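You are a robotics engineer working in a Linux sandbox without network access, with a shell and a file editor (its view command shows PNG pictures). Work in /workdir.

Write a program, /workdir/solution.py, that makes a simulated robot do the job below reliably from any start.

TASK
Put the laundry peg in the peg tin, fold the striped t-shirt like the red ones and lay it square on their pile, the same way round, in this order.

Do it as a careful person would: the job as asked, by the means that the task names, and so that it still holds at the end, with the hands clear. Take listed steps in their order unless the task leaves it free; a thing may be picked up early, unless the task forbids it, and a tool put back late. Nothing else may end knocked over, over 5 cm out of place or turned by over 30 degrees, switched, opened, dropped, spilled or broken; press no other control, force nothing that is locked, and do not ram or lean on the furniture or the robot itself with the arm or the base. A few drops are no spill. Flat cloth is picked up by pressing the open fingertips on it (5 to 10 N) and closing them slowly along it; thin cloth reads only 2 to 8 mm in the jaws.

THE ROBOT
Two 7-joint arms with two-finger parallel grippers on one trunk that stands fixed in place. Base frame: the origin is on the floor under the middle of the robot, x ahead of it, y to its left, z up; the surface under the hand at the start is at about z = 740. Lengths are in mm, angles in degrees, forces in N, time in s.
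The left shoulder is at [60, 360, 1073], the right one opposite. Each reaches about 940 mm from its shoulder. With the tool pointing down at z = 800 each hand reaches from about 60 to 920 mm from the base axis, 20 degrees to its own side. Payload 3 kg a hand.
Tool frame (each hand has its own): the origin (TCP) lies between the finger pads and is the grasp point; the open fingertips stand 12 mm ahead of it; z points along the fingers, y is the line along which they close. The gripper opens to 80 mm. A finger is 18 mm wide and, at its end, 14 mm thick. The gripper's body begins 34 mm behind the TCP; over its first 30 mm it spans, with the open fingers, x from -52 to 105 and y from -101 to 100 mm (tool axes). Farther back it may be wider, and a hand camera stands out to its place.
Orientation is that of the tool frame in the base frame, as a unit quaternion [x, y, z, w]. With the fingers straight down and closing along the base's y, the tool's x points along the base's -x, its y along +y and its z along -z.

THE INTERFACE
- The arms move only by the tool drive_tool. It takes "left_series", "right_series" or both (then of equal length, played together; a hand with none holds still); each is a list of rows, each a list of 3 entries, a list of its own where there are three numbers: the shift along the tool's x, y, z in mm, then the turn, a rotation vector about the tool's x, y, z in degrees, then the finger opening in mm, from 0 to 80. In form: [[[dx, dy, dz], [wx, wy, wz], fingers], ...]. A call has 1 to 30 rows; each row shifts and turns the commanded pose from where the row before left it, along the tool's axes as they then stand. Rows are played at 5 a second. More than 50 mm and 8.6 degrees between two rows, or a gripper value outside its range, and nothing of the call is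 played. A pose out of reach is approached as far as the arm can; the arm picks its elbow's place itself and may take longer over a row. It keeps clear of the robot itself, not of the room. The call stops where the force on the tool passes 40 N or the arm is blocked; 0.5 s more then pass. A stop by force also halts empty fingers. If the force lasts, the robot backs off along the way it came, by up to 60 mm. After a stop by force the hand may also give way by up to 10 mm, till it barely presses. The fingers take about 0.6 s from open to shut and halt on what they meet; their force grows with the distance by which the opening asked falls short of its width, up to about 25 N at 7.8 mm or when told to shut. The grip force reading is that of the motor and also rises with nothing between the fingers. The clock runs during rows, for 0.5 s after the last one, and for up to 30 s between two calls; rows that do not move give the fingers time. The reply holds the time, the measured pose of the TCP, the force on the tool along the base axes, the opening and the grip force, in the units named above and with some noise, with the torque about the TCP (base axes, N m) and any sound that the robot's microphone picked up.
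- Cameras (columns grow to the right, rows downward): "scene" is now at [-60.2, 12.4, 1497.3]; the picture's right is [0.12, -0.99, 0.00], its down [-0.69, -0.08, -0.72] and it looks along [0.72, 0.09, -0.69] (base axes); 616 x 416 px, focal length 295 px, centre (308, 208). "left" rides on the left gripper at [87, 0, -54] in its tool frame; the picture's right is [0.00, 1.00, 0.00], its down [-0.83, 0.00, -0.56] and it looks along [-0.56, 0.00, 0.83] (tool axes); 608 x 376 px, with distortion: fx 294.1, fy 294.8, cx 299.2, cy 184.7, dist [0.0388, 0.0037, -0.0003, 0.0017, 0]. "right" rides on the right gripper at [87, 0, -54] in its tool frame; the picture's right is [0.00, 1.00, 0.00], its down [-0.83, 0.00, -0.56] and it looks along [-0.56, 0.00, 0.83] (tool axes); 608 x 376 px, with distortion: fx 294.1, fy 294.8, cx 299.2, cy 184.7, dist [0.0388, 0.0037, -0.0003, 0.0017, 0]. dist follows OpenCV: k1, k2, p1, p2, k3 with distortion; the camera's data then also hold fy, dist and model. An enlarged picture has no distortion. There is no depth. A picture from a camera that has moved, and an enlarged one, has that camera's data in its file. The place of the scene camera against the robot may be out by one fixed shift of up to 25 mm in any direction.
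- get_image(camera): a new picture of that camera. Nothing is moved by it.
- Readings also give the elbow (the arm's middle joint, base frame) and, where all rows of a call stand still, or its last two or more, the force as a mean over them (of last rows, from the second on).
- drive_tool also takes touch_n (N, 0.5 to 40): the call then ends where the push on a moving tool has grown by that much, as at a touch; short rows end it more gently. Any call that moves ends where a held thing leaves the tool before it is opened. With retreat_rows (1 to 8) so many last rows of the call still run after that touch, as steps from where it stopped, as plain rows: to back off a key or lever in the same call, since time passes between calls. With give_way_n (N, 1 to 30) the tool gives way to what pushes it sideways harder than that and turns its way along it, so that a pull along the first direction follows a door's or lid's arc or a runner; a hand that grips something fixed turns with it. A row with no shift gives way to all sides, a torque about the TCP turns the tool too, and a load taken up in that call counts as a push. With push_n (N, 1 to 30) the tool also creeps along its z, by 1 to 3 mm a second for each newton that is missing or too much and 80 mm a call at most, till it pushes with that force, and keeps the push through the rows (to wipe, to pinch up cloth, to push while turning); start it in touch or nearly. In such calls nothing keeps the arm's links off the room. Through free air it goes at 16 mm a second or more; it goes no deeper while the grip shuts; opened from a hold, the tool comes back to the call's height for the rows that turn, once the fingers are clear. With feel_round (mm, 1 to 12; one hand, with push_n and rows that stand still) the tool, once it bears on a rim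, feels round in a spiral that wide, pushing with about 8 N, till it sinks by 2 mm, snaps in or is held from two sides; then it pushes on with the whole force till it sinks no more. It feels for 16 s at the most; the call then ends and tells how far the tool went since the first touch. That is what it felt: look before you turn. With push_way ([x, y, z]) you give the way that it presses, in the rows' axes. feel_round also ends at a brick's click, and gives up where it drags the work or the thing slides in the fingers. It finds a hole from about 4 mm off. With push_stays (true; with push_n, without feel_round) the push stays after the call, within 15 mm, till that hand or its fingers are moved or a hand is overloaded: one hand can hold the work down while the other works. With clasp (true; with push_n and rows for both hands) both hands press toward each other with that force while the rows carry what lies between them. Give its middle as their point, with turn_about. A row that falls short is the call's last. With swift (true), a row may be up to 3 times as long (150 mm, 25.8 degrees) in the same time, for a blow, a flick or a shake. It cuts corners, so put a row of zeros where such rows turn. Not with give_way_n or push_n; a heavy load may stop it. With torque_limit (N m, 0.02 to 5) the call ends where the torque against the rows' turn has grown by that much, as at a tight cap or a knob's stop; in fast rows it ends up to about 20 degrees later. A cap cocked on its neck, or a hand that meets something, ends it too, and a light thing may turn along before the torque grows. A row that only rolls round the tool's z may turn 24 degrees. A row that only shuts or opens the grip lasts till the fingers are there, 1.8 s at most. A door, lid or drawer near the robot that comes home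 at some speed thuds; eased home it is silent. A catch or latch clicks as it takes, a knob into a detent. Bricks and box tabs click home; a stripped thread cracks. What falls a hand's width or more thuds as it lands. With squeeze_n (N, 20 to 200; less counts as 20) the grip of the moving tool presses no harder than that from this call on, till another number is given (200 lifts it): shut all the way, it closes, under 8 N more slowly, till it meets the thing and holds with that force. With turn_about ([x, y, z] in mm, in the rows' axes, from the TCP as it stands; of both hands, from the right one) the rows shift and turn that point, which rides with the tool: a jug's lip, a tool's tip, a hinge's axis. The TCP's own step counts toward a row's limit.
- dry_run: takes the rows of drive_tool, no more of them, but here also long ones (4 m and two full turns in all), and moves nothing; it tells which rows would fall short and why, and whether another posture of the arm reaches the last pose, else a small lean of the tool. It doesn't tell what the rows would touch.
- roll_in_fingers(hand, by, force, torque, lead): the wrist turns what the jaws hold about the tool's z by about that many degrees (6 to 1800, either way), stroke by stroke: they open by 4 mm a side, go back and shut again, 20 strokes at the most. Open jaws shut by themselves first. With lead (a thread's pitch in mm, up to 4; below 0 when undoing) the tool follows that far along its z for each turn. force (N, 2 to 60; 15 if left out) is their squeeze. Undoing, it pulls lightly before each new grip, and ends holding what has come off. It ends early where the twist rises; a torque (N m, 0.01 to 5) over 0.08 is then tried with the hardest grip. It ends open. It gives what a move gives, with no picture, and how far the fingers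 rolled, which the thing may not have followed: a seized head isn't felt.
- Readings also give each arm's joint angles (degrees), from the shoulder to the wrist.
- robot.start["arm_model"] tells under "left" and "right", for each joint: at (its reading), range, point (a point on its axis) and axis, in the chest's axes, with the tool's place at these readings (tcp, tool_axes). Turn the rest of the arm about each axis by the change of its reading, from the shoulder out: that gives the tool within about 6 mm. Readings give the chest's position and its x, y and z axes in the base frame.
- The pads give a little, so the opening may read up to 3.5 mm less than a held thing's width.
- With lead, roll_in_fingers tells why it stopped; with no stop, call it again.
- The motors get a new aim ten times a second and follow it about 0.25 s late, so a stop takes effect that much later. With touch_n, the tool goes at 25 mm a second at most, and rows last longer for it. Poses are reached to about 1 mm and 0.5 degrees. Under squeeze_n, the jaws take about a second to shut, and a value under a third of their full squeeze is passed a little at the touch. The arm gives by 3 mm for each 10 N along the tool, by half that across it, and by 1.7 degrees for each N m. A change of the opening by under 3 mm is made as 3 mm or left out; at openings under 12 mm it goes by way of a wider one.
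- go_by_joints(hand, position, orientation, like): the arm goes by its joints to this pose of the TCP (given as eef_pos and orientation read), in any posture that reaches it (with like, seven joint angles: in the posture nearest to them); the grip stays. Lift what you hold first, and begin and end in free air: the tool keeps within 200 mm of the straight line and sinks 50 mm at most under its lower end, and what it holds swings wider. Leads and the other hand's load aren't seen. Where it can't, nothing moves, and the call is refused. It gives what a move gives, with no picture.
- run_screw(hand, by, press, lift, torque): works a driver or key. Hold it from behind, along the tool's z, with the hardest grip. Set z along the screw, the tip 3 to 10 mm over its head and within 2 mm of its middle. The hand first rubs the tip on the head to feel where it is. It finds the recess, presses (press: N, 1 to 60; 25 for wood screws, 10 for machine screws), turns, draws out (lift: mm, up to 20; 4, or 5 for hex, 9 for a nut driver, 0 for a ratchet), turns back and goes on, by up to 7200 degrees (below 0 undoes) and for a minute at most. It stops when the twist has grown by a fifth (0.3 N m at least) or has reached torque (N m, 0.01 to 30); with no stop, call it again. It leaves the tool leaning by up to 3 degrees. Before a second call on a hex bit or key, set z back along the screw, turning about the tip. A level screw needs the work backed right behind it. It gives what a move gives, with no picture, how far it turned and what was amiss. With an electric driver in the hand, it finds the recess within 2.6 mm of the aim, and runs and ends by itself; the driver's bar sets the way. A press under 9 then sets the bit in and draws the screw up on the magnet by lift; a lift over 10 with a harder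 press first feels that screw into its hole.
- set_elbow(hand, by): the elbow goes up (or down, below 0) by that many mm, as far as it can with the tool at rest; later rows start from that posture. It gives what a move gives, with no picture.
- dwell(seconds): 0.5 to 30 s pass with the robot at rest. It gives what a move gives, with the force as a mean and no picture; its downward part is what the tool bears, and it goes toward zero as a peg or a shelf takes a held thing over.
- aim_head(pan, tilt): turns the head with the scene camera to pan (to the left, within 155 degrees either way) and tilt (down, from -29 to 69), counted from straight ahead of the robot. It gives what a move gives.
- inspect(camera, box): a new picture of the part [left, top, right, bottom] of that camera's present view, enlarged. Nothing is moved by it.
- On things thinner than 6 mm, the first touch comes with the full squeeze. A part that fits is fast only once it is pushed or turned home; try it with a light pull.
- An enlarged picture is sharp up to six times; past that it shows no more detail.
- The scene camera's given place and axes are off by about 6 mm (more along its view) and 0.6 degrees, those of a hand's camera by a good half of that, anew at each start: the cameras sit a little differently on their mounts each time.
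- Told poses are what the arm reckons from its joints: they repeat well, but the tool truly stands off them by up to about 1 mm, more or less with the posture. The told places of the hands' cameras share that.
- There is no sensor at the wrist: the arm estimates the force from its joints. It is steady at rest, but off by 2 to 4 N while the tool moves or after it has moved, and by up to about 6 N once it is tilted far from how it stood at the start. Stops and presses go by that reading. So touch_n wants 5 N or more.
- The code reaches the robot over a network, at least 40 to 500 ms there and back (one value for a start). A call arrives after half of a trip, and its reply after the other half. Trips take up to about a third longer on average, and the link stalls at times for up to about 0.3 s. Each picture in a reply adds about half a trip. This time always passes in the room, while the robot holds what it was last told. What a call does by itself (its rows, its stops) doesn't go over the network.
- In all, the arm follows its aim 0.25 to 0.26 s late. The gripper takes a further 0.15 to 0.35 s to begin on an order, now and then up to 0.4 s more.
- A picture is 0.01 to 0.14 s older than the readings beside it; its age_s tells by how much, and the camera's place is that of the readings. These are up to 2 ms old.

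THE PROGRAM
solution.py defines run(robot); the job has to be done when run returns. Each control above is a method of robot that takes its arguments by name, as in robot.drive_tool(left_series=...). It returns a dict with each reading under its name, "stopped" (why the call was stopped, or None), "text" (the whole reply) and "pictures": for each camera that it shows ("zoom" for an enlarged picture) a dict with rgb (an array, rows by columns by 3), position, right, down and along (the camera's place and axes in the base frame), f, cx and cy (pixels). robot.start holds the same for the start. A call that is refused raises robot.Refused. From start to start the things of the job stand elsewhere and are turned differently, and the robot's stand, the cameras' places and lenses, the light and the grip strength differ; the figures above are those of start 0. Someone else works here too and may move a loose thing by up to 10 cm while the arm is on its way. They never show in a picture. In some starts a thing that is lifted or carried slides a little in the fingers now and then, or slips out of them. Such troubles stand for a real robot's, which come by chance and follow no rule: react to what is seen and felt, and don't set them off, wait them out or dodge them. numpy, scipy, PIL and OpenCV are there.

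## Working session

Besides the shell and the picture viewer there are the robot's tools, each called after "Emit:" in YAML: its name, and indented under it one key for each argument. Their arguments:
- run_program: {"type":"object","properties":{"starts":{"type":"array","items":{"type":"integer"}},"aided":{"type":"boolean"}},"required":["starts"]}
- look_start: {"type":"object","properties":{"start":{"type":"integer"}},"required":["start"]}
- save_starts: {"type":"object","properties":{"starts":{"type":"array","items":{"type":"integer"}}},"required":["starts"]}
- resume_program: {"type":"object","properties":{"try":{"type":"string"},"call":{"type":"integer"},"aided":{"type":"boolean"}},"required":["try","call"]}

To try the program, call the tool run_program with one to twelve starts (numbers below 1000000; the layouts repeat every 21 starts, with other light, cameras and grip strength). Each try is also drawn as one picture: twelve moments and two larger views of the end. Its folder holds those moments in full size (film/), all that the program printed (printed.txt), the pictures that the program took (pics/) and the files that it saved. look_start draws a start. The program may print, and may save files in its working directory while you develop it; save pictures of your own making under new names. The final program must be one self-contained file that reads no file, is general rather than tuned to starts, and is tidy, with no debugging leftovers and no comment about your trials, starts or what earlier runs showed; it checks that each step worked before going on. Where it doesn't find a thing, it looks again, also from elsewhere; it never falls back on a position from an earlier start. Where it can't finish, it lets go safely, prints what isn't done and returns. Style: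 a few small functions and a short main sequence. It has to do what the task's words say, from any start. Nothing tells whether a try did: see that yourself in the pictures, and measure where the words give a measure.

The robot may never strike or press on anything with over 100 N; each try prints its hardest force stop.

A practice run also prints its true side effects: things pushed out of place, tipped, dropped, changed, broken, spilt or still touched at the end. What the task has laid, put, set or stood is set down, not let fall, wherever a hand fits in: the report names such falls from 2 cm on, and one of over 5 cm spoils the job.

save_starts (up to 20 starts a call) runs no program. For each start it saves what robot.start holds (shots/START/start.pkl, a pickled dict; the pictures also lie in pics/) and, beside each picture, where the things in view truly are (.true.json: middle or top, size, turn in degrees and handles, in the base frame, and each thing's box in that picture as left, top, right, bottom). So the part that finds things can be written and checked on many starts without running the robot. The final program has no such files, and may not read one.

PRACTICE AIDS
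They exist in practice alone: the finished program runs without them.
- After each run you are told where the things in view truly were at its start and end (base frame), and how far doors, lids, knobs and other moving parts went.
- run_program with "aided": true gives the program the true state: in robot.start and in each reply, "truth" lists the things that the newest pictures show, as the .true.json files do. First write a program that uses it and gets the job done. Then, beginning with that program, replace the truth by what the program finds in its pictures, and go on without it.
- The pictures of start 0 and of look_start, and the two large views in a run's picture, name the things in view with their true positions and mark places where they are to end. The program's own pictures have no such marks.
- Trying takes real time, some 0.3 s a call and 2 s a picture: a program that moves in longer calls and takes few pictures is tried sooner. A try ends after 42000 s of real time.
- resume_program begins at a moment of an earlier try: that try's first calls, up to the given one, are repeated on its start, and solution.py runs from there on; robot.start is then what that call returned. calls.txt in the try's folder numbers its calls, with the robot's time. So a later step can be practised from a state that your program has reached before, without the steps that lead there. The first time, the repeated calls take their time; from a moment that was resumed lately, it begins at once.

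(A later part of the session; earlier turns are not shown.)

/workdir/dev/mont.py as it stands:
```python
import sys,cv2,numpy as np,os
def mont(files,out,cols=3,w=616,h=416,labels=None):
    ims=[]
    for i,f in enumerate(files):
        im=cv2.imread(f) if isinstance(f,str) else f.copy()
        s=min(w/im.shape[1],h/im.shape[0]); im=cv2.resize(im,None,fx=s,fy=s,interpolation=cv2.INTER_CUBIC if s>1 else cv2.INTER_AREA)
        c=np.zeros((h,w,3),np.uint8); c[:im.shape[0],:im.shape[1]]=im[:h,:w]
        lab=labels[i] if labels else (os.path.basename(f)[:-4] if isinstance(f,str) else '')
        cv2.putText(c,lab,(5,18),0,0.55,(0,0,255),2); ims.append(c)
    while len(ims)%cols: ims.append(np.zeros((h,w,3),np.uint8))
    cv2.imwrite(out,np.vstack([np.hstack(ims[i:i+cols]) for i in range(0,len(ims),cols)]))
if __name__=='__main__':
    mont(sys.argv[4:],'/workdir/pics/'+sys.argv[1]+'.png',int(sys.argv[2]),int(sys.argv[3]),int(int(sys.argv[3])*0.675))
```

Emit:
run_program:
  starts: [0,1,9,10,14,15,16,3,8,17,20,2]
  aided: true

```text
start 0: the program ran to its end; ended at 37 s after 18 calls; force stops 0; side effects: yd tee is still touched; picture: runs/020_start0/film.png
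truly, at the start (base frame, mm): laundry peg middle [622.0, -131.0, 748.0], turned -34.0 degrees; tin top [740.0, 400.0, 744.0], turned 0.0 degrees; striped t-shirt middle [801.0, 102.0, 762.0], its own corners (two of the hem, then the upper outer ends) [[752.0, 74.0, 743.0], [804.0, 108.0, 742.0], [839.0, 43.0, 741.0], [747.0, 212.0, 742.0]], the middle of its top edge [843.0, 141.0, 742.0], 22% lying open; folded red t-shirt middle [763.0, -341.0, 771.0], turned -64.0 degrees; folded red t-shirt middle [760.0, -341.0, 750.0], turned -67.0 degrees; peg tin middle [740.0, 400.0, 757.0], turned 0.0 degrees
truly, at the end (base frame, mm): laundry peg middle [622.0, -131.0, 748.0], turned -34.0 degrees; tin top [740.0, 400.0, 744.0], turned 0.0 degrees; striped t-shirt middle [711.0, 14.0, 759.0], its own corners (two of the hem, then the upper outer ends) [[627.0, 24.0, 742.0], [761.0, 106.0, 741.0], [833.0, 42.0, 741.0], [543.0, -17.0, 743.0]], the middle of its top edge [718.0, 120.0, 750.0], 30% lying open; peg tin middle [740.0, 400.0, 757.0], turned 0.0 degrees; folded red t-shirt middle [760.0, -341.0, 750.0], turned -67.0 degrees; folded red t-shirt middle [763.0, -341.0, 771.0], turned -64.0 degrees
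home [ 753. -342.  223.  181.   27.] [([763, -341], 26), ([760, -341], 23)]
^^
  File "solution.py", line 1206, in g
    try: r = fn(*a, **k)
             ~~^^^^^^^^^
  File "solution.py", line 678, in pinch_corner
    arms.pinch({hand: on_table(hand, tip, 30 if hand == 'right' else -60)}, 36, height=65 if on_pile else 20)
    ~~~~~~~~~~^^^^^^^^^^^^^^^^^^^^^^^^^^^^^^^^^^^^^^^^^^^^^^^^^^^^^^^^^^^^^^^^^^^^^^^^^^^^^^^^^^^^^^^^^^^^^^^
  File "solution.py", line 474, in pinch
    self.carry(paths, push_n=7)
    ~~~~~~~~~~^^^^^^^^^^^^^^^^^
  File "solution.py", line 465, in carry
    raise Slip('it slipped out of the fingers')
<run_path>.Slip: it slipped out of the fingers

sim time 36.7

start 1: the program ran to its end; ended at 58 s after 32 calls; force stops 0; side effects: none; picture: runs/020_start1/film.png
truly, at the start (base frame, mm): laundry peg middle [690.0, -282.0, 748.0], turned -3.0 degrees; tin top [740.0, 250.0, 744.0], turned 0.0 degrees; striped t-shirt middle [721.0, -50.0, 762.0], its own corners (two of the hem, then the upper outer ends) [[670.0, -72.0, 743.0], [725.0, -44.0, 742.0], [752.0, -112.0, 741.0], [679.0, 66.0, 742.0]], the middle of its top edge [767.0, -15.0, 742.0], 22% lying open; peg tin middle [740.0, 250.0, 757.0], turned 0.0 degrees; folded red t-shirt middle [835.0, -435.0, 771.0], turned -78.0 degrees; folded red t-shirt middle [834.0, -426.0, 750.0], turned -80.0 degrees
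truly, at the end (base frame, mm): laundry peg middle [735.0, -354.0, 748.0], turned -20.0 degrees; tin top [740.0, 250.0, 744.0], turned 0.0 degrees; striped t-shirt middle [872.0, -476.0, 771.0], its own corners (two of the hem, then the upper outer ends) [[847.0, -430.0, 745.0], [848.0, -554.0, 743.0], [925.0, -472.0, 750.0], [823.0, -450.0, 741.0]], the middle of its top edge [810.0, -491.0, 755.0], 18% lying open
home [ 823. -435.  223.  180.   12.] [([835, -435], 12), ([834, -426], 10)]
covered [([835, -435], 12), ([834, -426], 10)] [([827.0, -446.0, 811.0], [759.0, -465.0, 803.0], [[792.0, -424.0, 819.0], [784.0, -486.0, 783.0], [862.0, -394.0, 783.0], [782.0, -444.0, 814.0]])]
16 near [-187.31542969  194.75582886] [([835, -435], 12), ([834, -426], 10)] [([706.0, -313.0, 769.0], [648.0, -339.0, 743.0], [[670.0, -254.0, 747.0], [699.0, -399.0, 760.0], [794.0, -342.0, 747.0], [643.0, -264.0, 742.0]])]
16 back [([1002, -542], 38), ([992, -542], 34)] [([872.0, -476.0, 771.0], [810.0, -491.0, 755.0], [[847.0, -430.0, 745.0], [848.0, -554.0, 743.0], [925.0, -472.0, 750.0], [823.0, -450.0, 741.0]])]
sim time 57.8

start 9: the program ran to its end; ended at 60 s after 31 calls; force stops 0; side effects: none; picture: runs/020_start9/film.png
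truly, at the start (base frame, mm): laundry peg middle [794.0, -301.0, 748.0], turned -29.0 degrees; tin top [740.0, 250.0, 744.0], turned 0.0 degrees; striped t-shirt middle [702.0, -75.0, 762.0], its own corners (two of the hem, then the upper outer ends) [[653.0, -102.0, 743.0], [706.0, -69.0, 742.0], [739.0, -135.0, 741.0], [652.0, 37.0, 742.0]], the middle of its top edge [746.0, -38.0, 742.0], 22% lying open; peg tin middle [740.0, 250.0, 757.0], turned 0.0 degrees
truly, at the end (base frame, mm): laundry peg middle [794.0, -299.0, 748.0], turned -33.0 degrees; tin top [740.0, 250.0, 744.0], turned 0.0 degrees; striped t-shirt middle [772.0, -487.0, 765.0], its own corners (two of the hem, then the upper outer ends) [[768.0, -493.0, 767.0], [780.0, -494.0, 742.0], [748.0, -549.0, 755.0], [766.0, -490.0, 743.0]], the middle of its top edge [793.0, -486.0, 743.0], 18% lying open
home [ 756. -489.  223.  180.   21.] [([759, -486], 21), ([756, -482], 18)]
covered [([759, -486], 21), ([756, -482], 18)] [([761.0, -489.0, 812.0], [743.0, -433.0, 789.0], [[772.0, -497.0, 814.0], [749.0, -487.0, 784.0], [731.0, -580.0, 783.0], [748.0, -497.0, 783.0]])]
22 near [-119.8036499  249.0904541] [([759, -486], 21), ([756, -482], 18)] [([661.0, -269.0, 767.0], [677.0, -281.0, 753.0], [[652.0, -260.0, 784.0], [661.0, -279.0, 758.0], [664.0, -417.0, 752.0], [653.0, -273.0, 751.0]])]
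22 back [([803, -643], 0), ([803, -643], -2)] [([772.0, -487.0, 765.0], [793.0, -486.0, 743.0], [[768.0, -493.0, 767.0], [780.0, -494.0, 742.0], [748.0, -549.0, 755.0], [766.0, -490.0, 743.0]])]
sim time 60.3

start 10: the program ran to its end; ended at 15 s after 11 calls; force stops 0; side effects: yd tee is still touched; picture: runs/020_start10/film.png
truly, at the start (base frame, mm): laundry peg middle [578.0, -136.0, 748.0], turned 104.0 degrees; tin top [740.0, 300.0, 744.0], turned 0.0 degrees; striped t-shirt middle [762.0, -1.0, 762.0], its own corners (two of the hem, then the upper outer ends) [[725.0, -42.0, 743.0], [763.0, 6.0, 742.0], [817.0, -44.0, 741.0], [675.0, 87.0, 742.0]], the middle of its top edge [790.0, 50.0, 742.0], 22% lying open; peg tin middle [740.0, 300.0, 757.0], turned 0.0 degrees
truly, at the end (base frame, mm): laundry peg middle [578.0, -136.0, 748.0], turned 104.0 degrees; tin top [740.0, 300.0, 744.0], turned 0.0 degrees; striped t-shirt middle [756.0, 7.0, 760.0], its own corners (two of the hem, then the upper outer ends) [[721.0, -39.0, 741.0], [761.0, 9.0, 742.0], [816.0, -44.0, 741.0], [671.0, 92.0, 747.0]], the middle of its top edge [788.0, 53.0, 743.0], 23% lying open; peg tin middle [740.0, 300.0, 757.0], turned 0.0 degrees
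home [ 838. -393.  227.  181.   -1.] [([842, -395], -2), ([841, -394], -5)]
^^
  File "solution.py", line 1206, in g
    try: r = fn(*a, **k)
             ~~^^^^^^^^^
  File "solution.py", line 678, in pinch_corner
    arms.pinch({hand: on_table(hand, tip, 30 if hand == 'right' else -60)}, 36, height=65 if on_pile else 20)
    ~~~~~~~~~~^^^^^^^^^^^^^^^^^^^^^^^^^^^^^^^^^^^^^^^^^^^^^^^^^^^^^^^^^^^^^^^^^^^^^^^^^^^^^^^^^^^^^^^^^^^^^^^
  File "solution.py", line 474, in pinch
    self.carry(paths, push_n=7)
    ~~~~~~~~~~^^^^^^^^^^^^^^^^^
  File "solution.py", line 465, in carry
    raise Slip('it slipped out of the fingers')
<run_path>.Slip: it slipped out of the fingers

sim time 14.7

start 14: the program ran to its end; ended at 62 s after 33 calls; force stops 0; side effects: none; picture: runs/020_start14/film.png
truly, at the start (base frame, mm): laundry peg middle [621.0, -143.0, 748.0], turned 26.0 degrees; tin top [740.0, 350.0, 744.0], turned 0.0 degrees; striped t-shirt middle [722.0, 32.0, 762.0], its own corners (two of the hem, then the upper outer ends) [[673.0, 6.0, 743.0], [726.0, 38.0, 742.0], [759.0, -28.0, 741.0], [672.0, 144.0, 742.0]], the middle of its top edge [766.0, 70.0, 742.0], 22% lying open; peg tin middle [740.0, 350.0, 757.0], turned 0.0 degrees
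truly, at the end (base frame, mm): laundry peg middle [621.0, -143.0, 748.0], turned 26.0 degrees; tin top [740.0, 350.0, 744.0], turned 0.0 degrees; striped t-shirt middle [751.0, -380.0, 764.0], its own corners (two of the hem, then the upper outer ends) [[654.0, -342.0, 778.0], [753.0, -430.0, 741.0], [871.0, -382.0, 741.0], [655.0, -371.0, 745.0]], the middle of its top edge [679.0, -404.0, 744.0], 20% lying open
home [ 759. -381.  224.  182.    1.] [([768, -380], 1), ([766, -377], -2)]
covered [([768, -380], 1), ([766, -377], -2)] [([737.0, -375.0, 811.0], [660.0, -373.0, 783.0], [[711.0, -397.0, 817.0], [739.0, -394.0, 783.0], [816.0, -409.0, 783.0], [691.0, -392.0, 809.0]])]
16 near [-123.26477051  140.79946899] [([767, -380], 0), ([766, -377], -2)] [([632.0, -251.0, 774.0], [593.0, -304.0, 745.0], [[546.0, -258.0, 782.0], [638.0, -294.0, 742.0], [754.0, -266.0, 756.0], [557.0, -284.0, 744.0]])]
16 back [([905, -502], 11), ([907, -493], 7)] [([751.0, -380.0, 764.0], [679.0, -404.0, 744.0], [[654.0, -342.0, 778.0], [753.0, -430.0, 741.0], [871.0, -382.0, 741.0], [655.0, -371.0, 745.0]])]
sim time 61.8

start 15: the program ran to its end; ended at 59 s after 31 calls; force stops 0; side effects: none; picture: runs/020_start15/film.png
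truly, at the start (base frame, mm): laundry peg middle [836.0, -242.0, 748.0], turned 15.0 degrees; tin top [740.0, 300.0, 744.0], turned 0.0 degrees; striped t-shirt middle [737.0, -70.0, 762.0], its own corners (two of the hem, then the upper outer ends) [[698.0, -109.0, 743.0], [739.0, -63.0, 742.0], [789.0, -117.0, 741.0], [657.0, 23.0, 742.0]], the middle of its top edge [768.0, -21.0, 742.0], 22% lying open; folded red t-shirt middle [798.0, -439.0, 771.0], turned -78.0 degrees; folded red t-shirt middle [797.0, -430.0, 750.0], turned -81.0 degrees; peg tin middle [740.0, 300.0, 757.0], turned 0.0 degrees
truly, at the end (base frame, mm): laundry peg middle [836.0, -242.0, 748.0], turned 15.0 degrees; tin top [740.0, 300.0, 744.0], turned 0.0 degrees; striped t-shirt middle [864.0, -498.0, 779.0], its own corners (two of the hem, then the upper outer ends) [[858.0, -480.0, 761.0], [825.0, -596.0, 784.0], [944.0, -584.0, 783.0], [872.0, -499.0, 753.0]], the middle of its top edge [835.0, -511.0, 765.0], 21% lying open
home [ 793. -440.  224.  182.   12.] [([798, -439], 12), ([797, -430], 9)]
covered [([798, -439], 12), ([797, -430], 9)] [([805.0, -454.0, 815.0], [774.0, -433.0, 796.0], [[788.0, -431.0, 797.0], [758.0, -489.0, 783.0], [844.0, -469.0, 783.0], [776.0, -403.0, 782.0]])]
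22 near [-157.00146484  200.06741333] [([798, -439], 12), ([797, -430], 9)] [([720.0, -326.0, 776.0], [697.0, -349.0, 755.0], [[709.0, -307.0, 757.0], [696.0, -432.0, 785.0], [815.0, -435.0, 783.0], [726.0, -337.0, 754.0]])]
22 back [([927, -589], 15), ([923, -576], 12)] [([864.0, -498.0, 779.0], [835.0, -511.0, 765.0], [[858.0, -480.0, 761.0], [825.0, -596.0, 784.0], [944.0, -584.0, 783.0], [872.0, -499.0, 753.0]])]
sim time 59.3

start 16: the program ran to its end; ended at 56 s after 31 calls; force stops 0; side effects: yd pile was pushed out of place; picture: runs/020_start16/film.png
truly, at the start (base frame, mm): laundry peg middle [616.0, -137.0, 748.0], turned 106.0 degrees; tin top [740.0, 350.0, 744.0], turned 0.0 degrees; striped t-shirt middle [692.0, 27.0, 762.0], its own corners (two of the hem, then the upper outer ends) [[641.0, 4.0, 743.0], [696.0, 33.0, 742.0], [724.0, -35.0, 741.0], [648.0, 142.0, 742.0]], the middle of its top edge [738.0, 62.0, 742.0], 22% lying open; peg tin middle [740.0, 350.0, 757.0], turned 0.0 degrees; folded red t-shirt middle [777.0, -353.0, 771.0], turned -76.0 degrees; folded red t-shirt middle [775.0, -344.0, 750.0], turned -79.0 degrees
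truly, at the end (base frame, mm): laundry peg middle [616.0, -137.0, 748.0], turned 106.0 degrees; tin top [740.0, 350.0, 744.0], turned 0.0 degrees; striped t-shirt middle [833.0, -382.0, 780.0], its own corners (two of the hem, then the upper outer ends) [[832.0, -398.0, 784.0], [853.0, -410.0, 786.0], [934.0, -522.0, 783.0], [801.0, -366.0, 756.0]], the middle of its top edge [836.0, -372.0, 760.0], 22% lying open
home [ 773. -359.  224.  181.   14.] [([777, -353], 14), ([775, -344], 11)]
covered [([777, -353], 14), ([775, -344], 11)] [([783.0, -362.0, 812.0], [754.0, -301.0, 791.0], [[787.0, -389.0, 807.0], [762.0, -359.0, 784.0], [770.0, -451.0, 750.0], [746.0, -340.0, 787.0]])]
28 near [-136.6973877   118.76681519] [([775, -354], 15), ([774, -345], 12)] [([697.0, -280.0, 784.0], [711.0, -265.0, 761.0], [[696.0, -291.0, 784.0], [715.0, -308.0, 786.0], [747.0, -442.0, 783.0], [666.0, -251.0, 763.0]])]
28 back [([927, -430], 38), ([919, -431], 37)] [([833.0, -382.0, 780.0], [836.0, -372.0, 760.0], [[832.0, -398.0, 784.0], [853.0, -410.0, 786.0], [934.0, -522.0, 783.0], [801.0, -366.0, 756.0]])]
sim time 56.1

start 3: the program ran to its end; ended at 32 s after 19 calls; force stops 1, the hardest at 40 N; side effects: yd pile was pushed out of place; yd pile is still touched; picture: runs/020_start3/film.png
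truly, at the start (base frame, mm): laundry peg middle [604.0, -82.0, 748.0], turned 130.0 degrees; tin top [740.0, 350.0, 744.0], turned 0.0 degrees; striped t-shirt middle [737.0, 79.0, 762.0], its own corners (two of the hem, then the upper outer ends) [[695.0, 44.0, 743.0], [740.0, 86.0, 742.0], [785.0, 28.0, 741.0], [665.0, 179.0, 742.0]], the middle of its top edge [773.0, 125.0, 742.0], 22% lying open; peg tin middle [740.0, 350.0, 757.0], turned 0.0 degrees
truly, at the end (base frame, mm): laundry peg middle [604.0, -82.0, 748.0], turned 130.0 degrees; tin top [740.0, 350.0, 744.0], turned 0.0 degrees; striped t-shirt middle [737.0, 79.0, 762.0], its own corners (two of the hem, then the upper outer ends) [[695.0, 44.0, 743.0], [740.0, 86.0, 742.0], [785.0, 28.0, 741.0], [665.0, 179.0, 742.0]], the middle of its top edge [773.0, 125.0, 742.0], 22% lying open; folded red t-shirt middle [680.0, -333.0, 750.0], turned -96.0 degrees; folded red t-shirt middle [684.0, -332.0, 771.0], turned -94.0 degrees; peg tin middle [740.0, 350.0, 757.0], turned 0.0 degrees
home [ 857. -390.  221.  179.  -28.] [([869, -389], -28), ([868, -380], -31)]
16 near [ 634. -240.  218.  178.    8.] [([646, -236], 8), ([646, -228], 5)]

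    ~~~~~~~~~^^^^^^^^^^^^^^^^^^^^^^^^^^^^^^^^^^^^^^^^^^^^^^^
  File "solution.py", line 1114, in push_pile
    arms.move({'right': [aim(0, 20)] + [aim(share, 0) for share in np.linspace(0, 1, 4)]}, step=16)
    ~~~~~~~~~^^^^^^^^^^^^^^^^^^^^^^^^^^^^^^^^^^^^^^^^^^^^^^^^^^^^^^^^^^^^^^^^^^^^^^^^^^^^^^^^^^^^^^
  File "solution.py", line 454, in move
    raise (Slip if 'held thing left' in stopped else Trouble)(stopped)
<run_path>.Trouble: stopped in row 9 (right hand): the force on the tool passed its limit at 40 N (the readings are from after the stop); the commanded pose is now the measured one

sim time 32.1

start 8: the program ran to its end; ended at 61 s after 35 calls; force stops 0; side effects: none; picture: runs/020_start8/film.png
truly, at the start (base frame, mm): laundry peg middle [830.0, -319.0, 748.0], turned -166.0 degrees; tin top [740.0, 150.0, 744.0], turned 0.0 degrees; striped t-shirt middle [753.0, -155.0, 762.0], its own corners (two of the hem, then the upper outer ends) [[704.0, -183.0, 743.0], [756.0, -149.0, 742.0], [790.0, -214.0, 741.0], [699.0, -44.0, 742.0]], the middle of its top edge [795.0, -117.0, 742.0], 22% lying open; peg tin middle [740.0, 150.0, 757.0], turned 0.0 degrees
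truly, at the end (base frame, mm): laundry peg middle [836.0, -295.0, 748.0], turned 161.0 degrees; tin top [740.0, 150.0, 744.0], turned 0.0 degrees; striped t-shirt middle [754.0, -84.0, 761.0], its own corners (two of the hem, then the upper outer ends) [[695.0, -92.0, 742.0], [765.0, -82.0, 741.0], [766.0, -158.0, 741.0], [739.0, 36.0, 741.0]], the middle of its top edge [812.0, -66.0, 742.0], 21% lying open
home [ 766. -615.  221.  182.   33.] [([774, -601], 34), ([769, -603], 31)]
16 near [ 642. -246.  221.  180.    9.] [([649, -234], 9), ([649, -226], 6)]
  back 14 [([794, -595], 32), ([793, -598], 30)]
22 near [ 641. -245.  219.  180.    9.] [([648, -234], 9), ([649, -228], 7)]
  back 8 [([790, -596], 32), ([790, -599], 30)]
sim time 61.1

start 17: the program ran to its end; ended at 71 s after 39 calls; force stops 0; side effects: none; picture: runs/020_start17/film.png
truly, at the start (base frame, mm): laundry peg middle [765.0, -309.0, 748.0], turned 48.0 degrees; tin top [740.0, 250.0, 744.0], turned 0.0 degrees; striped t-shirt middle [777.0, -111.0, 762.0], its own corners (two of the hem, then the upper outer ends) [[726.0, -132.0, 743.0], [782.0, -106.0, 742.0], [807.0, -175.0, 741.0], [738.0, 5.0, 742.0]], the middle of its top edge [825.0, -78.0, 742.0], 22% lying open; peg tin middle [740.0, 250.0, 757.0], turned 0.0 degrees; folded red t-shirt middle [784.0, -502.0, 771.0], turned -118.0 degrees; folded red t-shirt middle [782.0, -493.0, 750.0], turned -121.0 degrees
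truly, at the end (base frame, mm): laundry peg middle [672.0, -349.0, 748.0], turned -16.0 degrees; tin top [740.0, 250.0, 744.0], turned 0.0 degrees; striped t-shirt middle [767.0, -90.0, 761.0], its own corners (two of the hem, then the upper outer ends) [[708.0, -92.0, 742.0], [779.0, -88.0, 741.0], [776.0, -163.0, 741.0], [760.0, 30.0, 742.0]], the middle of its top edge [824.0, -75.0, 742.0], 22% lying open
home [ 776. -499.  221.  179.  -28.] [([784, -502], -28), ([782, -493], -31)]
16 near [ 639. -241.  219.  181.    8.] [([648, -241], 9), ([648, -233], 6)]
  back 14 [([769, -508], -25), ([770, -502], -28)]
22 near [ 635. -237.  216.  181.    9.] [([641, -238], 9), ([645, -231], 6)]
  back 8 [([772, -500], -26), ([773, -498], -29)]
sim time 70.5

start 20: the program ran to its end; ended at 31 s after 19 calls; force stops 1, the hardest at 40 N; side effects: yd pile was pushed out of place; yd pile is still touched; picture: runs/020_start20/film.png
truly, at the start (base frame, mm): laundry peg middle [577.0, -176.0, 748.0], turned 148.0 degrees; tin top [740.0, 250.0, 744.0], turned 0.0 degrees; striped t-shirt middle [798.0, -118.0, 762.0], its own corners (two of the hem, then the upper outer ends) [[749.0, -144.0, 743.0], [802.0, -112.0, 742.0], [834.0, -178.0, 741.0], [749.0, -5.0, 742.0]], the middle of its top edge [842.0, -81.0, 742.0], 22% lying open; peg tin middle [740.0, 250.0, 757.0], turned 0.0 degrees; folded red t-shirt middle [725.0, -481.0, 771.0], turned -110.0 degrees; folded red t-shirt middle [724.0, -475.0, 750.0], turned -112.0 degrees
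truly, at the end (base frame, mm): laundry peg middle [577.0, -151.0, 748.0], turned -171.0 degrees; tin top [740.0, 250.0, 744.0], turned 0.0 degrees; striped t-shirt middle [797.0, -111.0, 762.0], its own corners (two of the hem, then the upper outer ends) [[745.0, -132.0, 742.0], [803.0, -108.0, 742.0], [830.0, -178.0, 741.0], [757.0, 4.0, 741.0]], the middle of its top edge [844.0, -80.0, 742.0], 21% lying open; folded red t-shirt middle [666.0, -470.0, 750.0], turned -105.0 degrees; folded red t-shirt middle [667.0, -469.0, 771.0], turned -103.0 degrees; peg tin middle [740.0, 250.0, 757.0], turned 0.0 degrees
home [ 718. -489.  225.  181.  -18.] [([725, -481], -20), ([724, -475], -22)]
16 near [ 634. -244.  223.  183.    9.] [([642, -237], 9), ([642, -228], 6)]

    ~~~~~~~~~^^^^^^^^^^^^^^^^^^^^^^^^^^^^^^^^^^^^^^^^^^^^^^^
  File "solution.py", line 1114, in push_pile
    arms.move({'right': [aim(0, 20)] + [aim(share, 0) for share in np.linspace(0, 1, 4)]}, step=16)
    ~~~~~~~~~^^^^^^^^^^^^^^^^^^^^^^^^^^^^^^^^^^^^^^^^^^^^^^^^^^^^^^^^^^^^^^^^^^^^^^^^^^^^^^^^^^^^^^
  File "solution.py", line 454, in move
    raise (Slip if 'held thing left' in stopped else Trouble)(stopped)
<run_path>.Trouble: stopped in row 8 (right hand): the force on the tool passed its limit at 40 N (the readings are from after the stop); the commanded pose is now the measured one

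sim time 31.3

start 2: the program ran to its end; ended at 30 s after 19 calls; force stops 1, the hardest at 40 N; side effects: none; picture: runs/020_start2/film.png
truly, at the start (base frame, mm): laundry peg middle [671.0, -228.0, 748.0], turned -78.0 degrees; tin top [740.0, 250.0, 744.0], turned 0.0 degrees; striped t-shirt middle [708.0, -57.0, 762.0], its own corners (two of the hem, then the upper outer ends) [[653.0, -63.0, 743.0], [714.0, -53.0, 742.0], [720.0, -126.0, 741.0], [703.0, 66.0, 742.0]], the middle of its top edge [763.0, -39.0, 742.0], 22% lying open; peg tin middle [740.0, 250.0, 757.0], turned 0.0 degrees; folded red t-shirt middle [773.0, -421.0, 771.0], turned -74.0 degrees; folded red t-shirt middle [771.0, -413.0, 750.0], turned -77.0 degrees
truly, at the end (base frame, mm): laundry peg middle [590.0, -218.0, 748.0], turned 127.0 degrees; tin top [740.0, 250.0, 744.0], turned 0.0 degrees; striped t-shirt middle [715.0, -235.0, 760.0], its own corners (two of the hem, then the upper outer ends) [[661.0, -232.0, 743.0], [725.0, -228.0, 742.0], [739.0, -301.0, 741.0], [707.0, -110.0, 741.0]], the middle of its top edge [767.0, -209.0, 742.0], 23% lying open; folded red t-shirt middle [727.0, -426.0, 750.0], turned -76.0 degrees; folded red t-shirt middle [726.0, -429.0, 771.0], turned -74.0 degrees; peg tin middle [740.0, 250.0, 757.0], turned 0.0 degrees
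home [ 770. -423.  218.  176.   16.] [([773, -421], 16), ([771, -413], 13)]
16 near [ 637. -244.  214.  177.    8.] [([640, -244], 9), ([641, -237], 7)]

    ~~~~~~~~~^^^^^^^^^^^^^^^^^^^^^^^^^^^^^^^^^^^^^^^^^^^^^^^
  File "solution.py", line 1114, in push_pile
    arms.move({'right': [aim(0, 20)] + [aim(share, 0) for share in np.linspace(0, 1, 4)]}, step=16)
    ~~~~~~~~~^^^^^^^^^^^^^^^^^^^^^^^^^^^^^^^^^^^^^^^^^^^^^^^^^^^^^^^^^^^^^^^^^^^^^^^^^^^^^^^^^^^^^^
  File "solution.py", line 454, in move
    raise (Slip if 'held thing left' in stopped else Trouble)(stopped)
<run_path>.Trouble: stopped in row 9 (right hand): the force on the tool passed its limit at 40 N (the readings are from after the stop); the commanded pose is now the measured one

sim time 30.1
```

```bash
cd /workdir; for n in 3 20 2 8 17; do d=runs/020_start$n; echo == $d; grep -E '^ *(#|!)' $d/log.txt | sed -E 's/ r[0-9]+//; s/L\[[^R]*//' | cut -c1-170 | sed -n '6,20p'; done; for n in 1 9 16; do echo == $n; grep -E 'push_n' runs/020_start$n/log.txt | cut -c1-150; done; python dev/mont.py m1 2 800 runs/020_start3/film/11* runs/020_start20/film/11* runs/020_start2/film/11* runs/020_start2/film/10*
```

```text
== runs/020_start3
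#10 t13.3 push_n R[859,-390,788] F[-4,0,14] w80.0 g0 q[-1,67,-1,55,-2,52,28] 
#11 t18.0 push_n R[642,-244,787] F[7,-6,16] w80.0 g0 q[3,34,8,117,-10,28,8] 
#12 t19.4 R[637,-243,888] F[1,-1,-1] w80.0 g0 q[0,22,11,119,-6,39,5] 
  #13 t20.7 swift R[626,-241,1070] F[0,-1,0] w80.0 g0 q[0,12,12,101,0,78,12] 
#15 t23.2 swift R[615,-114,791] F[0,0,0] w80.0 g0 q[21,35,3,113,-4,32,108] 
#16 t25.9 R[643,-229,766] F[0,0,0] w80.0 g0 q[14,37,-1,115,2,28,103] 
#17 t27.3 swift R[643,-202,886] F[1,0,-2] w80.0 g0 q[18,24,-3,116,2,41,106] 
#18 t29.8 swift R[491,-328,791] F[0,-1,1] w80.0 g0 q[2,17,2,149,-3,14,8] 
#19 t32.1 R[562,-320,771] F[-1,-2,3] w79.8 g0 q[2,27,2,135,0,18,11] stopped in row 9 (right hand): the force on the tool passed its limit at 40 N (the readings are from a
== runs/020_start20
#10 t11.2 push_n R[719,-486,788] F[-3,-1,11] w80.0 g0 q[-10,44,-1,97,1,39,8] 
#11 t15.7 push_n R[639,-244,787] F[2,-8,14] w79.6 g0 q[5,34,6,117,-7,29,6] 
#12 t17.1 R[636,-240,888] F[1,-1,-1] w80.0 g0 q[4,22,8,119,-5,40,5] 
  #13 t18.5 swift R[625,-240,1070] F[2,-2,0] w80.0 g0 q[4,12,8,102,1,78,12] 
#15 t20.9 swift R[613,-118,790] F[0,0,-1] w80.0 g0 q[22,35,1,114,-2,31,106] 
#16 t25.3 R[651,-364,768] F[1,1,4] w80.0 g0 q[3,36,-4,116,5,27,97] 
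#17 t26.7 swift R[656,-340,886] F[1,0,-1] w80.0 g0 q[7,23,-6,117,3,40,100] 
#18 t29.1 swift R[486,-440,790] F[-1,-1,0] w80.0 g0 q[-9,17,-1,149,1,14,-1] 
#19 t31.3 R[548,-444,769] F[1,-2,0] w80.0 g0 q[-10,27,0,136,2,17,2] stopped in row 8 (right hand): the force on the tool passed its limit at 40 N (the readings are from a
== runs/020_start2
#10 t10.7 push_n R[771,-423,787] F[-4,1,13] w80.0 g0 q[-10,51,6,84,-7,45,-18] 
#11 t14.7 push_n R[639,-243,787] F[6,-6,16] w79.6 g0 q[5,34,6,117,-7,28,6] 
#12 t16.0 R[635,-240,889] F[0,0,0] w80.0 g0 q[4,21,8,119,-4,40,4] 
  #13 t17.4 swift R[626,-241,1070] F[-2,1,-1] w80.0 g0 q[4,12,8,101,1,78,12] 
#15 t19.7 swift R[617,-117,791] F[-2,1,0] w80.0 g0 q[23,35,1,113,-1,32,106] 
#16 t24.1 R[653,-348,766] F[-1,3,0] w80.0 g0 q[0,37,1,116,-1,27,78] 
#17 t25.4 swift R[648,-323,886] F[0,1,0] w80.0 g0 q[3,22,1,119,-1,40,80] 
#18 t27.8 swift R[532,-484,791] F[0,1,1] w80.0 g0 q[-20,22,4,138,-6,19,-24] 
#19 t30.1 R[609,-467,768] F[-1,2,-2] w80.0 g0 q[-18,33,7,123,-7,25,-22] stopped in row 9 (right hand): the force on the tool passed its limit at 40 N (the readings are fr
== runs/020_start8
#10 t11.2 push_n R[766,-615,787] F[-5,1,13] w80.0 g0 q[-22,58,4,71,-4,51,-52] 
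#11 t17.5 push_n R[638,-243,787] F[0,-9,17] w79.1 g0 q[10,34,1,118,-1,29,2] 
#12 t19.0 R[635,-240,890] F[-1,0,0] w80.0 g0 q[10,21,2,119,-1,40,2] 
  #13 t20.2 swift R[626,-239,1070] F[-2,-1,0] w80.0 g0 q[10,12,1,101,2,78,11] 
#15 t22.4 swift R[620,-120,790] F[0,-1,0] w80.0 g0 q[27,36,-4,113,3,32,102] 
#16 t29.0 R[720,-506,766] F[-2,-1,0] w80.0 g0 q[-11,47,-1,95,2,37,44] 
#17 t29.8 R[726,-518,765] F[-1,0,0] w80.0 g0 q[-12,49,-1,93,2,39,42] 
#18 t31.1 swift R[711,-498,887] F[0,0,1] w80.0 g0 q[-11,33,-1,100,1,47,45] 
  #19 t32.9 swift R[717,-614,1079] F[0,-1,0] w80.0 g0 q[-24,34,5,69,-5,83,-19] 
  #21 t33.9 swift R[717,-615,1077] F[0,-1,0] w80.0 g0 q[-24,34,5,68,-5,83,-19] 
#23 t35.8 swift R[787,-608,798] F[-1,0,0] w80.0 g0 q[-24,62,9,63,-9,56,-48] 
#24 t37.4 push_n R[788,-608,787] F[-7,2,17] w80.0 g0 q[-24,63,9,62,-9,56,-48] 
#25 t43.7 push_n R[640,-244,787] F[1,-10,23] w78.7 g0 q[5,34,6,117,-7,29,6] 
#26 t45.1 R[635,-240,885] F[-1,-1,-1] w80.0 g0 q[4,22,8,119,-4,40,4] 
  #27 t46.4 swift R[626,-240,1070] F[-1,1,0] w80.0 g0 q[4,12,8,101,1,78,11] 
== runs/020_start17
#10 t12.0 push_n R[775,-499,788] F[-4,0,11] w80.0 g0 q[-11,53,0,79,0,47,16] 
#11 t17.0 push_n R[639,-244,788] F[3,-9,16] w80.0 g0 q[3,34,8,117,-9,29,8] 
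#12 t18.6 R[636,-240,889] F[-1,2,-1] w80.0 g0 q[2,22,10,119,-6,40,5] 
  #13 t20.0 swift R[625,-241,1070] F[0,-1,-2] w80.0 g0 q[2,12,10,101,0,78,12] 
#15 t22.6 swift R[622,-114,791] F[0,0,0] w80.0 g0 q[21,36,2,112,-3,32,107] 
#16 t27.0 R[654,-345,765] F[1,1,1] w80.0 g0 q[7,37,-5,116,7,27,99] 
#17 t28.5 swift R[660,-320,887] F[-1,1,-1] w80.0 g0 q[11,23,-8,116,5,41,103] 
#18 t30.9 swift R[487,-415,791] F[1,-2,0] w80.0 g0 q[-5,17,-2,149,2,14,4] 
#19 t34.8 R[667,-441,766] F[-1,-1,0] w80.0 g0 q[-3,39,-4,111,6,30,16] 
#20 t36.2 swift R[645,-428,887] F[1,-1,1] w80.0 g0 q[0,21,-7,119,4,39,19] 
  #21 t37.8 swift R[746,-498,1073] F[-1,-1,-1] w80.0 g0 q[-8,36,-4,65,1,88,-12] 
  #23 t39.1 swift R[748,-498,1074] F[0,0,1] w80.0 g0 q[-8,36,-4,65,1,88,-12] 
#25 t41.0 swift R[763,-507,798] F[-2,0,-2] w80.0 g0 q[-7,50,-6,84,6,46,9] 
#26 t42.7 push_n R[764,-508,788] F[-10,-1,18] w80.0 g0 q[-7,52,-6,83,6,46,9] 
#27 t47.8 push_n R[641,-243,787] F[4,-10,24] w80.0 g0 q[9,34,2,117,-2,28,3] 
== 1
  #11 t16.4 r222 push_n R[671,52,763] F[0,-3,6] w2.2 g30 q[22,59,17,75,-20,48,14] 
#18 t30.8 r602 push_n R[824,-435,811] F[-1,0,10] w80.0 g0 q[-11,60,8,64,-9,57,-14] 
#19 t35.5 r767 push_n R[635,-240,776] F[0,-2,2] w80.0 g0 q[2,35,9,117,-11,29,9] 
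#24 t42.2 r845 push_n R[635,-240,807] F[-1,-1,1] w80.0 g0 q[2,31,9,118,-9,32,8] 
#25 t43.9 r877 push_n R[635,-241,789] F[-1,-1,2] w80.0 g0 q[3,34,8,118,-9,30,8] 
#26 t45.6 r926 push_n R[634,-241,771] F[-1,-2,2] w80.0 g0 q[3,36,8,117,-10,28,9] 
#27 t47.3 r976 push_n R[635,-240,758] F[-2,-1,11] w80.0 g0 q[4,38,7,116,-10,27,10] 
#28 t52.0 r1149 push_n R[825,-433,756] F[-5,2,16] w79.5 g0 q[-10,66,7,61,-8,52,-14] 
== 9
  #11 t18.0 r286 push_n R[656,16,762] F[1,-1,7] w3.1 g28 q[22,53,12,86,-15,42,11] 
#18 t34.4 r686 push_n R[758,-489,803] F[-3,0,12] w79.9 g0 q[-12,48,2,87,-2,44,-31] 
#19 t39.3 r874 push_n R[639,-240,759] F[3,-4,20] w79.9 g0 q[12,38,-1,116,-2,26,4] 
#24 t46.3 r1006 push_n R[637,-239,792] F[-1,2,-1] w79.9 g0 q[10,33,1,118,-1,30,3] 
#25 t48.1 r1057 push_n R[638,-239,766] F[-1,0,4] w79.9 g0 q[11,37,1,116,-2,27,3] 
#26 t49.8 r1120 push_n R[639,-239,760] F[-6,-2,19] w79.9 g1 q[12,38,0,116,-2,26,5] 
#27 t54.6 r1261 push_n R[760,-485,754] F[-3,6,24] w78.7 g0 q[-13,54,3,84,-4,41,-30] 
== 16
  #11 t18.0 r266 push_n R[648,122,763] F[3,-1,7] w2.8 g25 q[31,64,13,66,-15,52,16] 
#18 t33.1 r636 push_n R[775,-360,805] F[-3,-3,20] w79.9 g0 q[-3,49,3,85,-3,46,-13] 
#19 t36.6 r782 push_n R[634,-241,778] F[2,1,-1] w79.8 g0 q[10,35,2,118,-4,28,5] 
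#24 t43.5 r895 push_n R[635,-240,792] F[3,1,2] w79.8 g0 q[9,33,3,118,-3,30,4] 
#25 t45.3 r955 push_n R[635,-240,764] F[0,0,1] w79.8 g0 q[9,37,3,117,-4,27,4] 
#26 t47.0 r1011 push_n R[637,-239,756] F[-5,-1,26] w79.6 g0 q[11,38,1,116,-5,26,6] 
#27 t50.4 r1121 push_n R[775,-356,756] F[-6,5,30] w78.7 g0 q[-2,55,3,83,-4,42,-12] 
```

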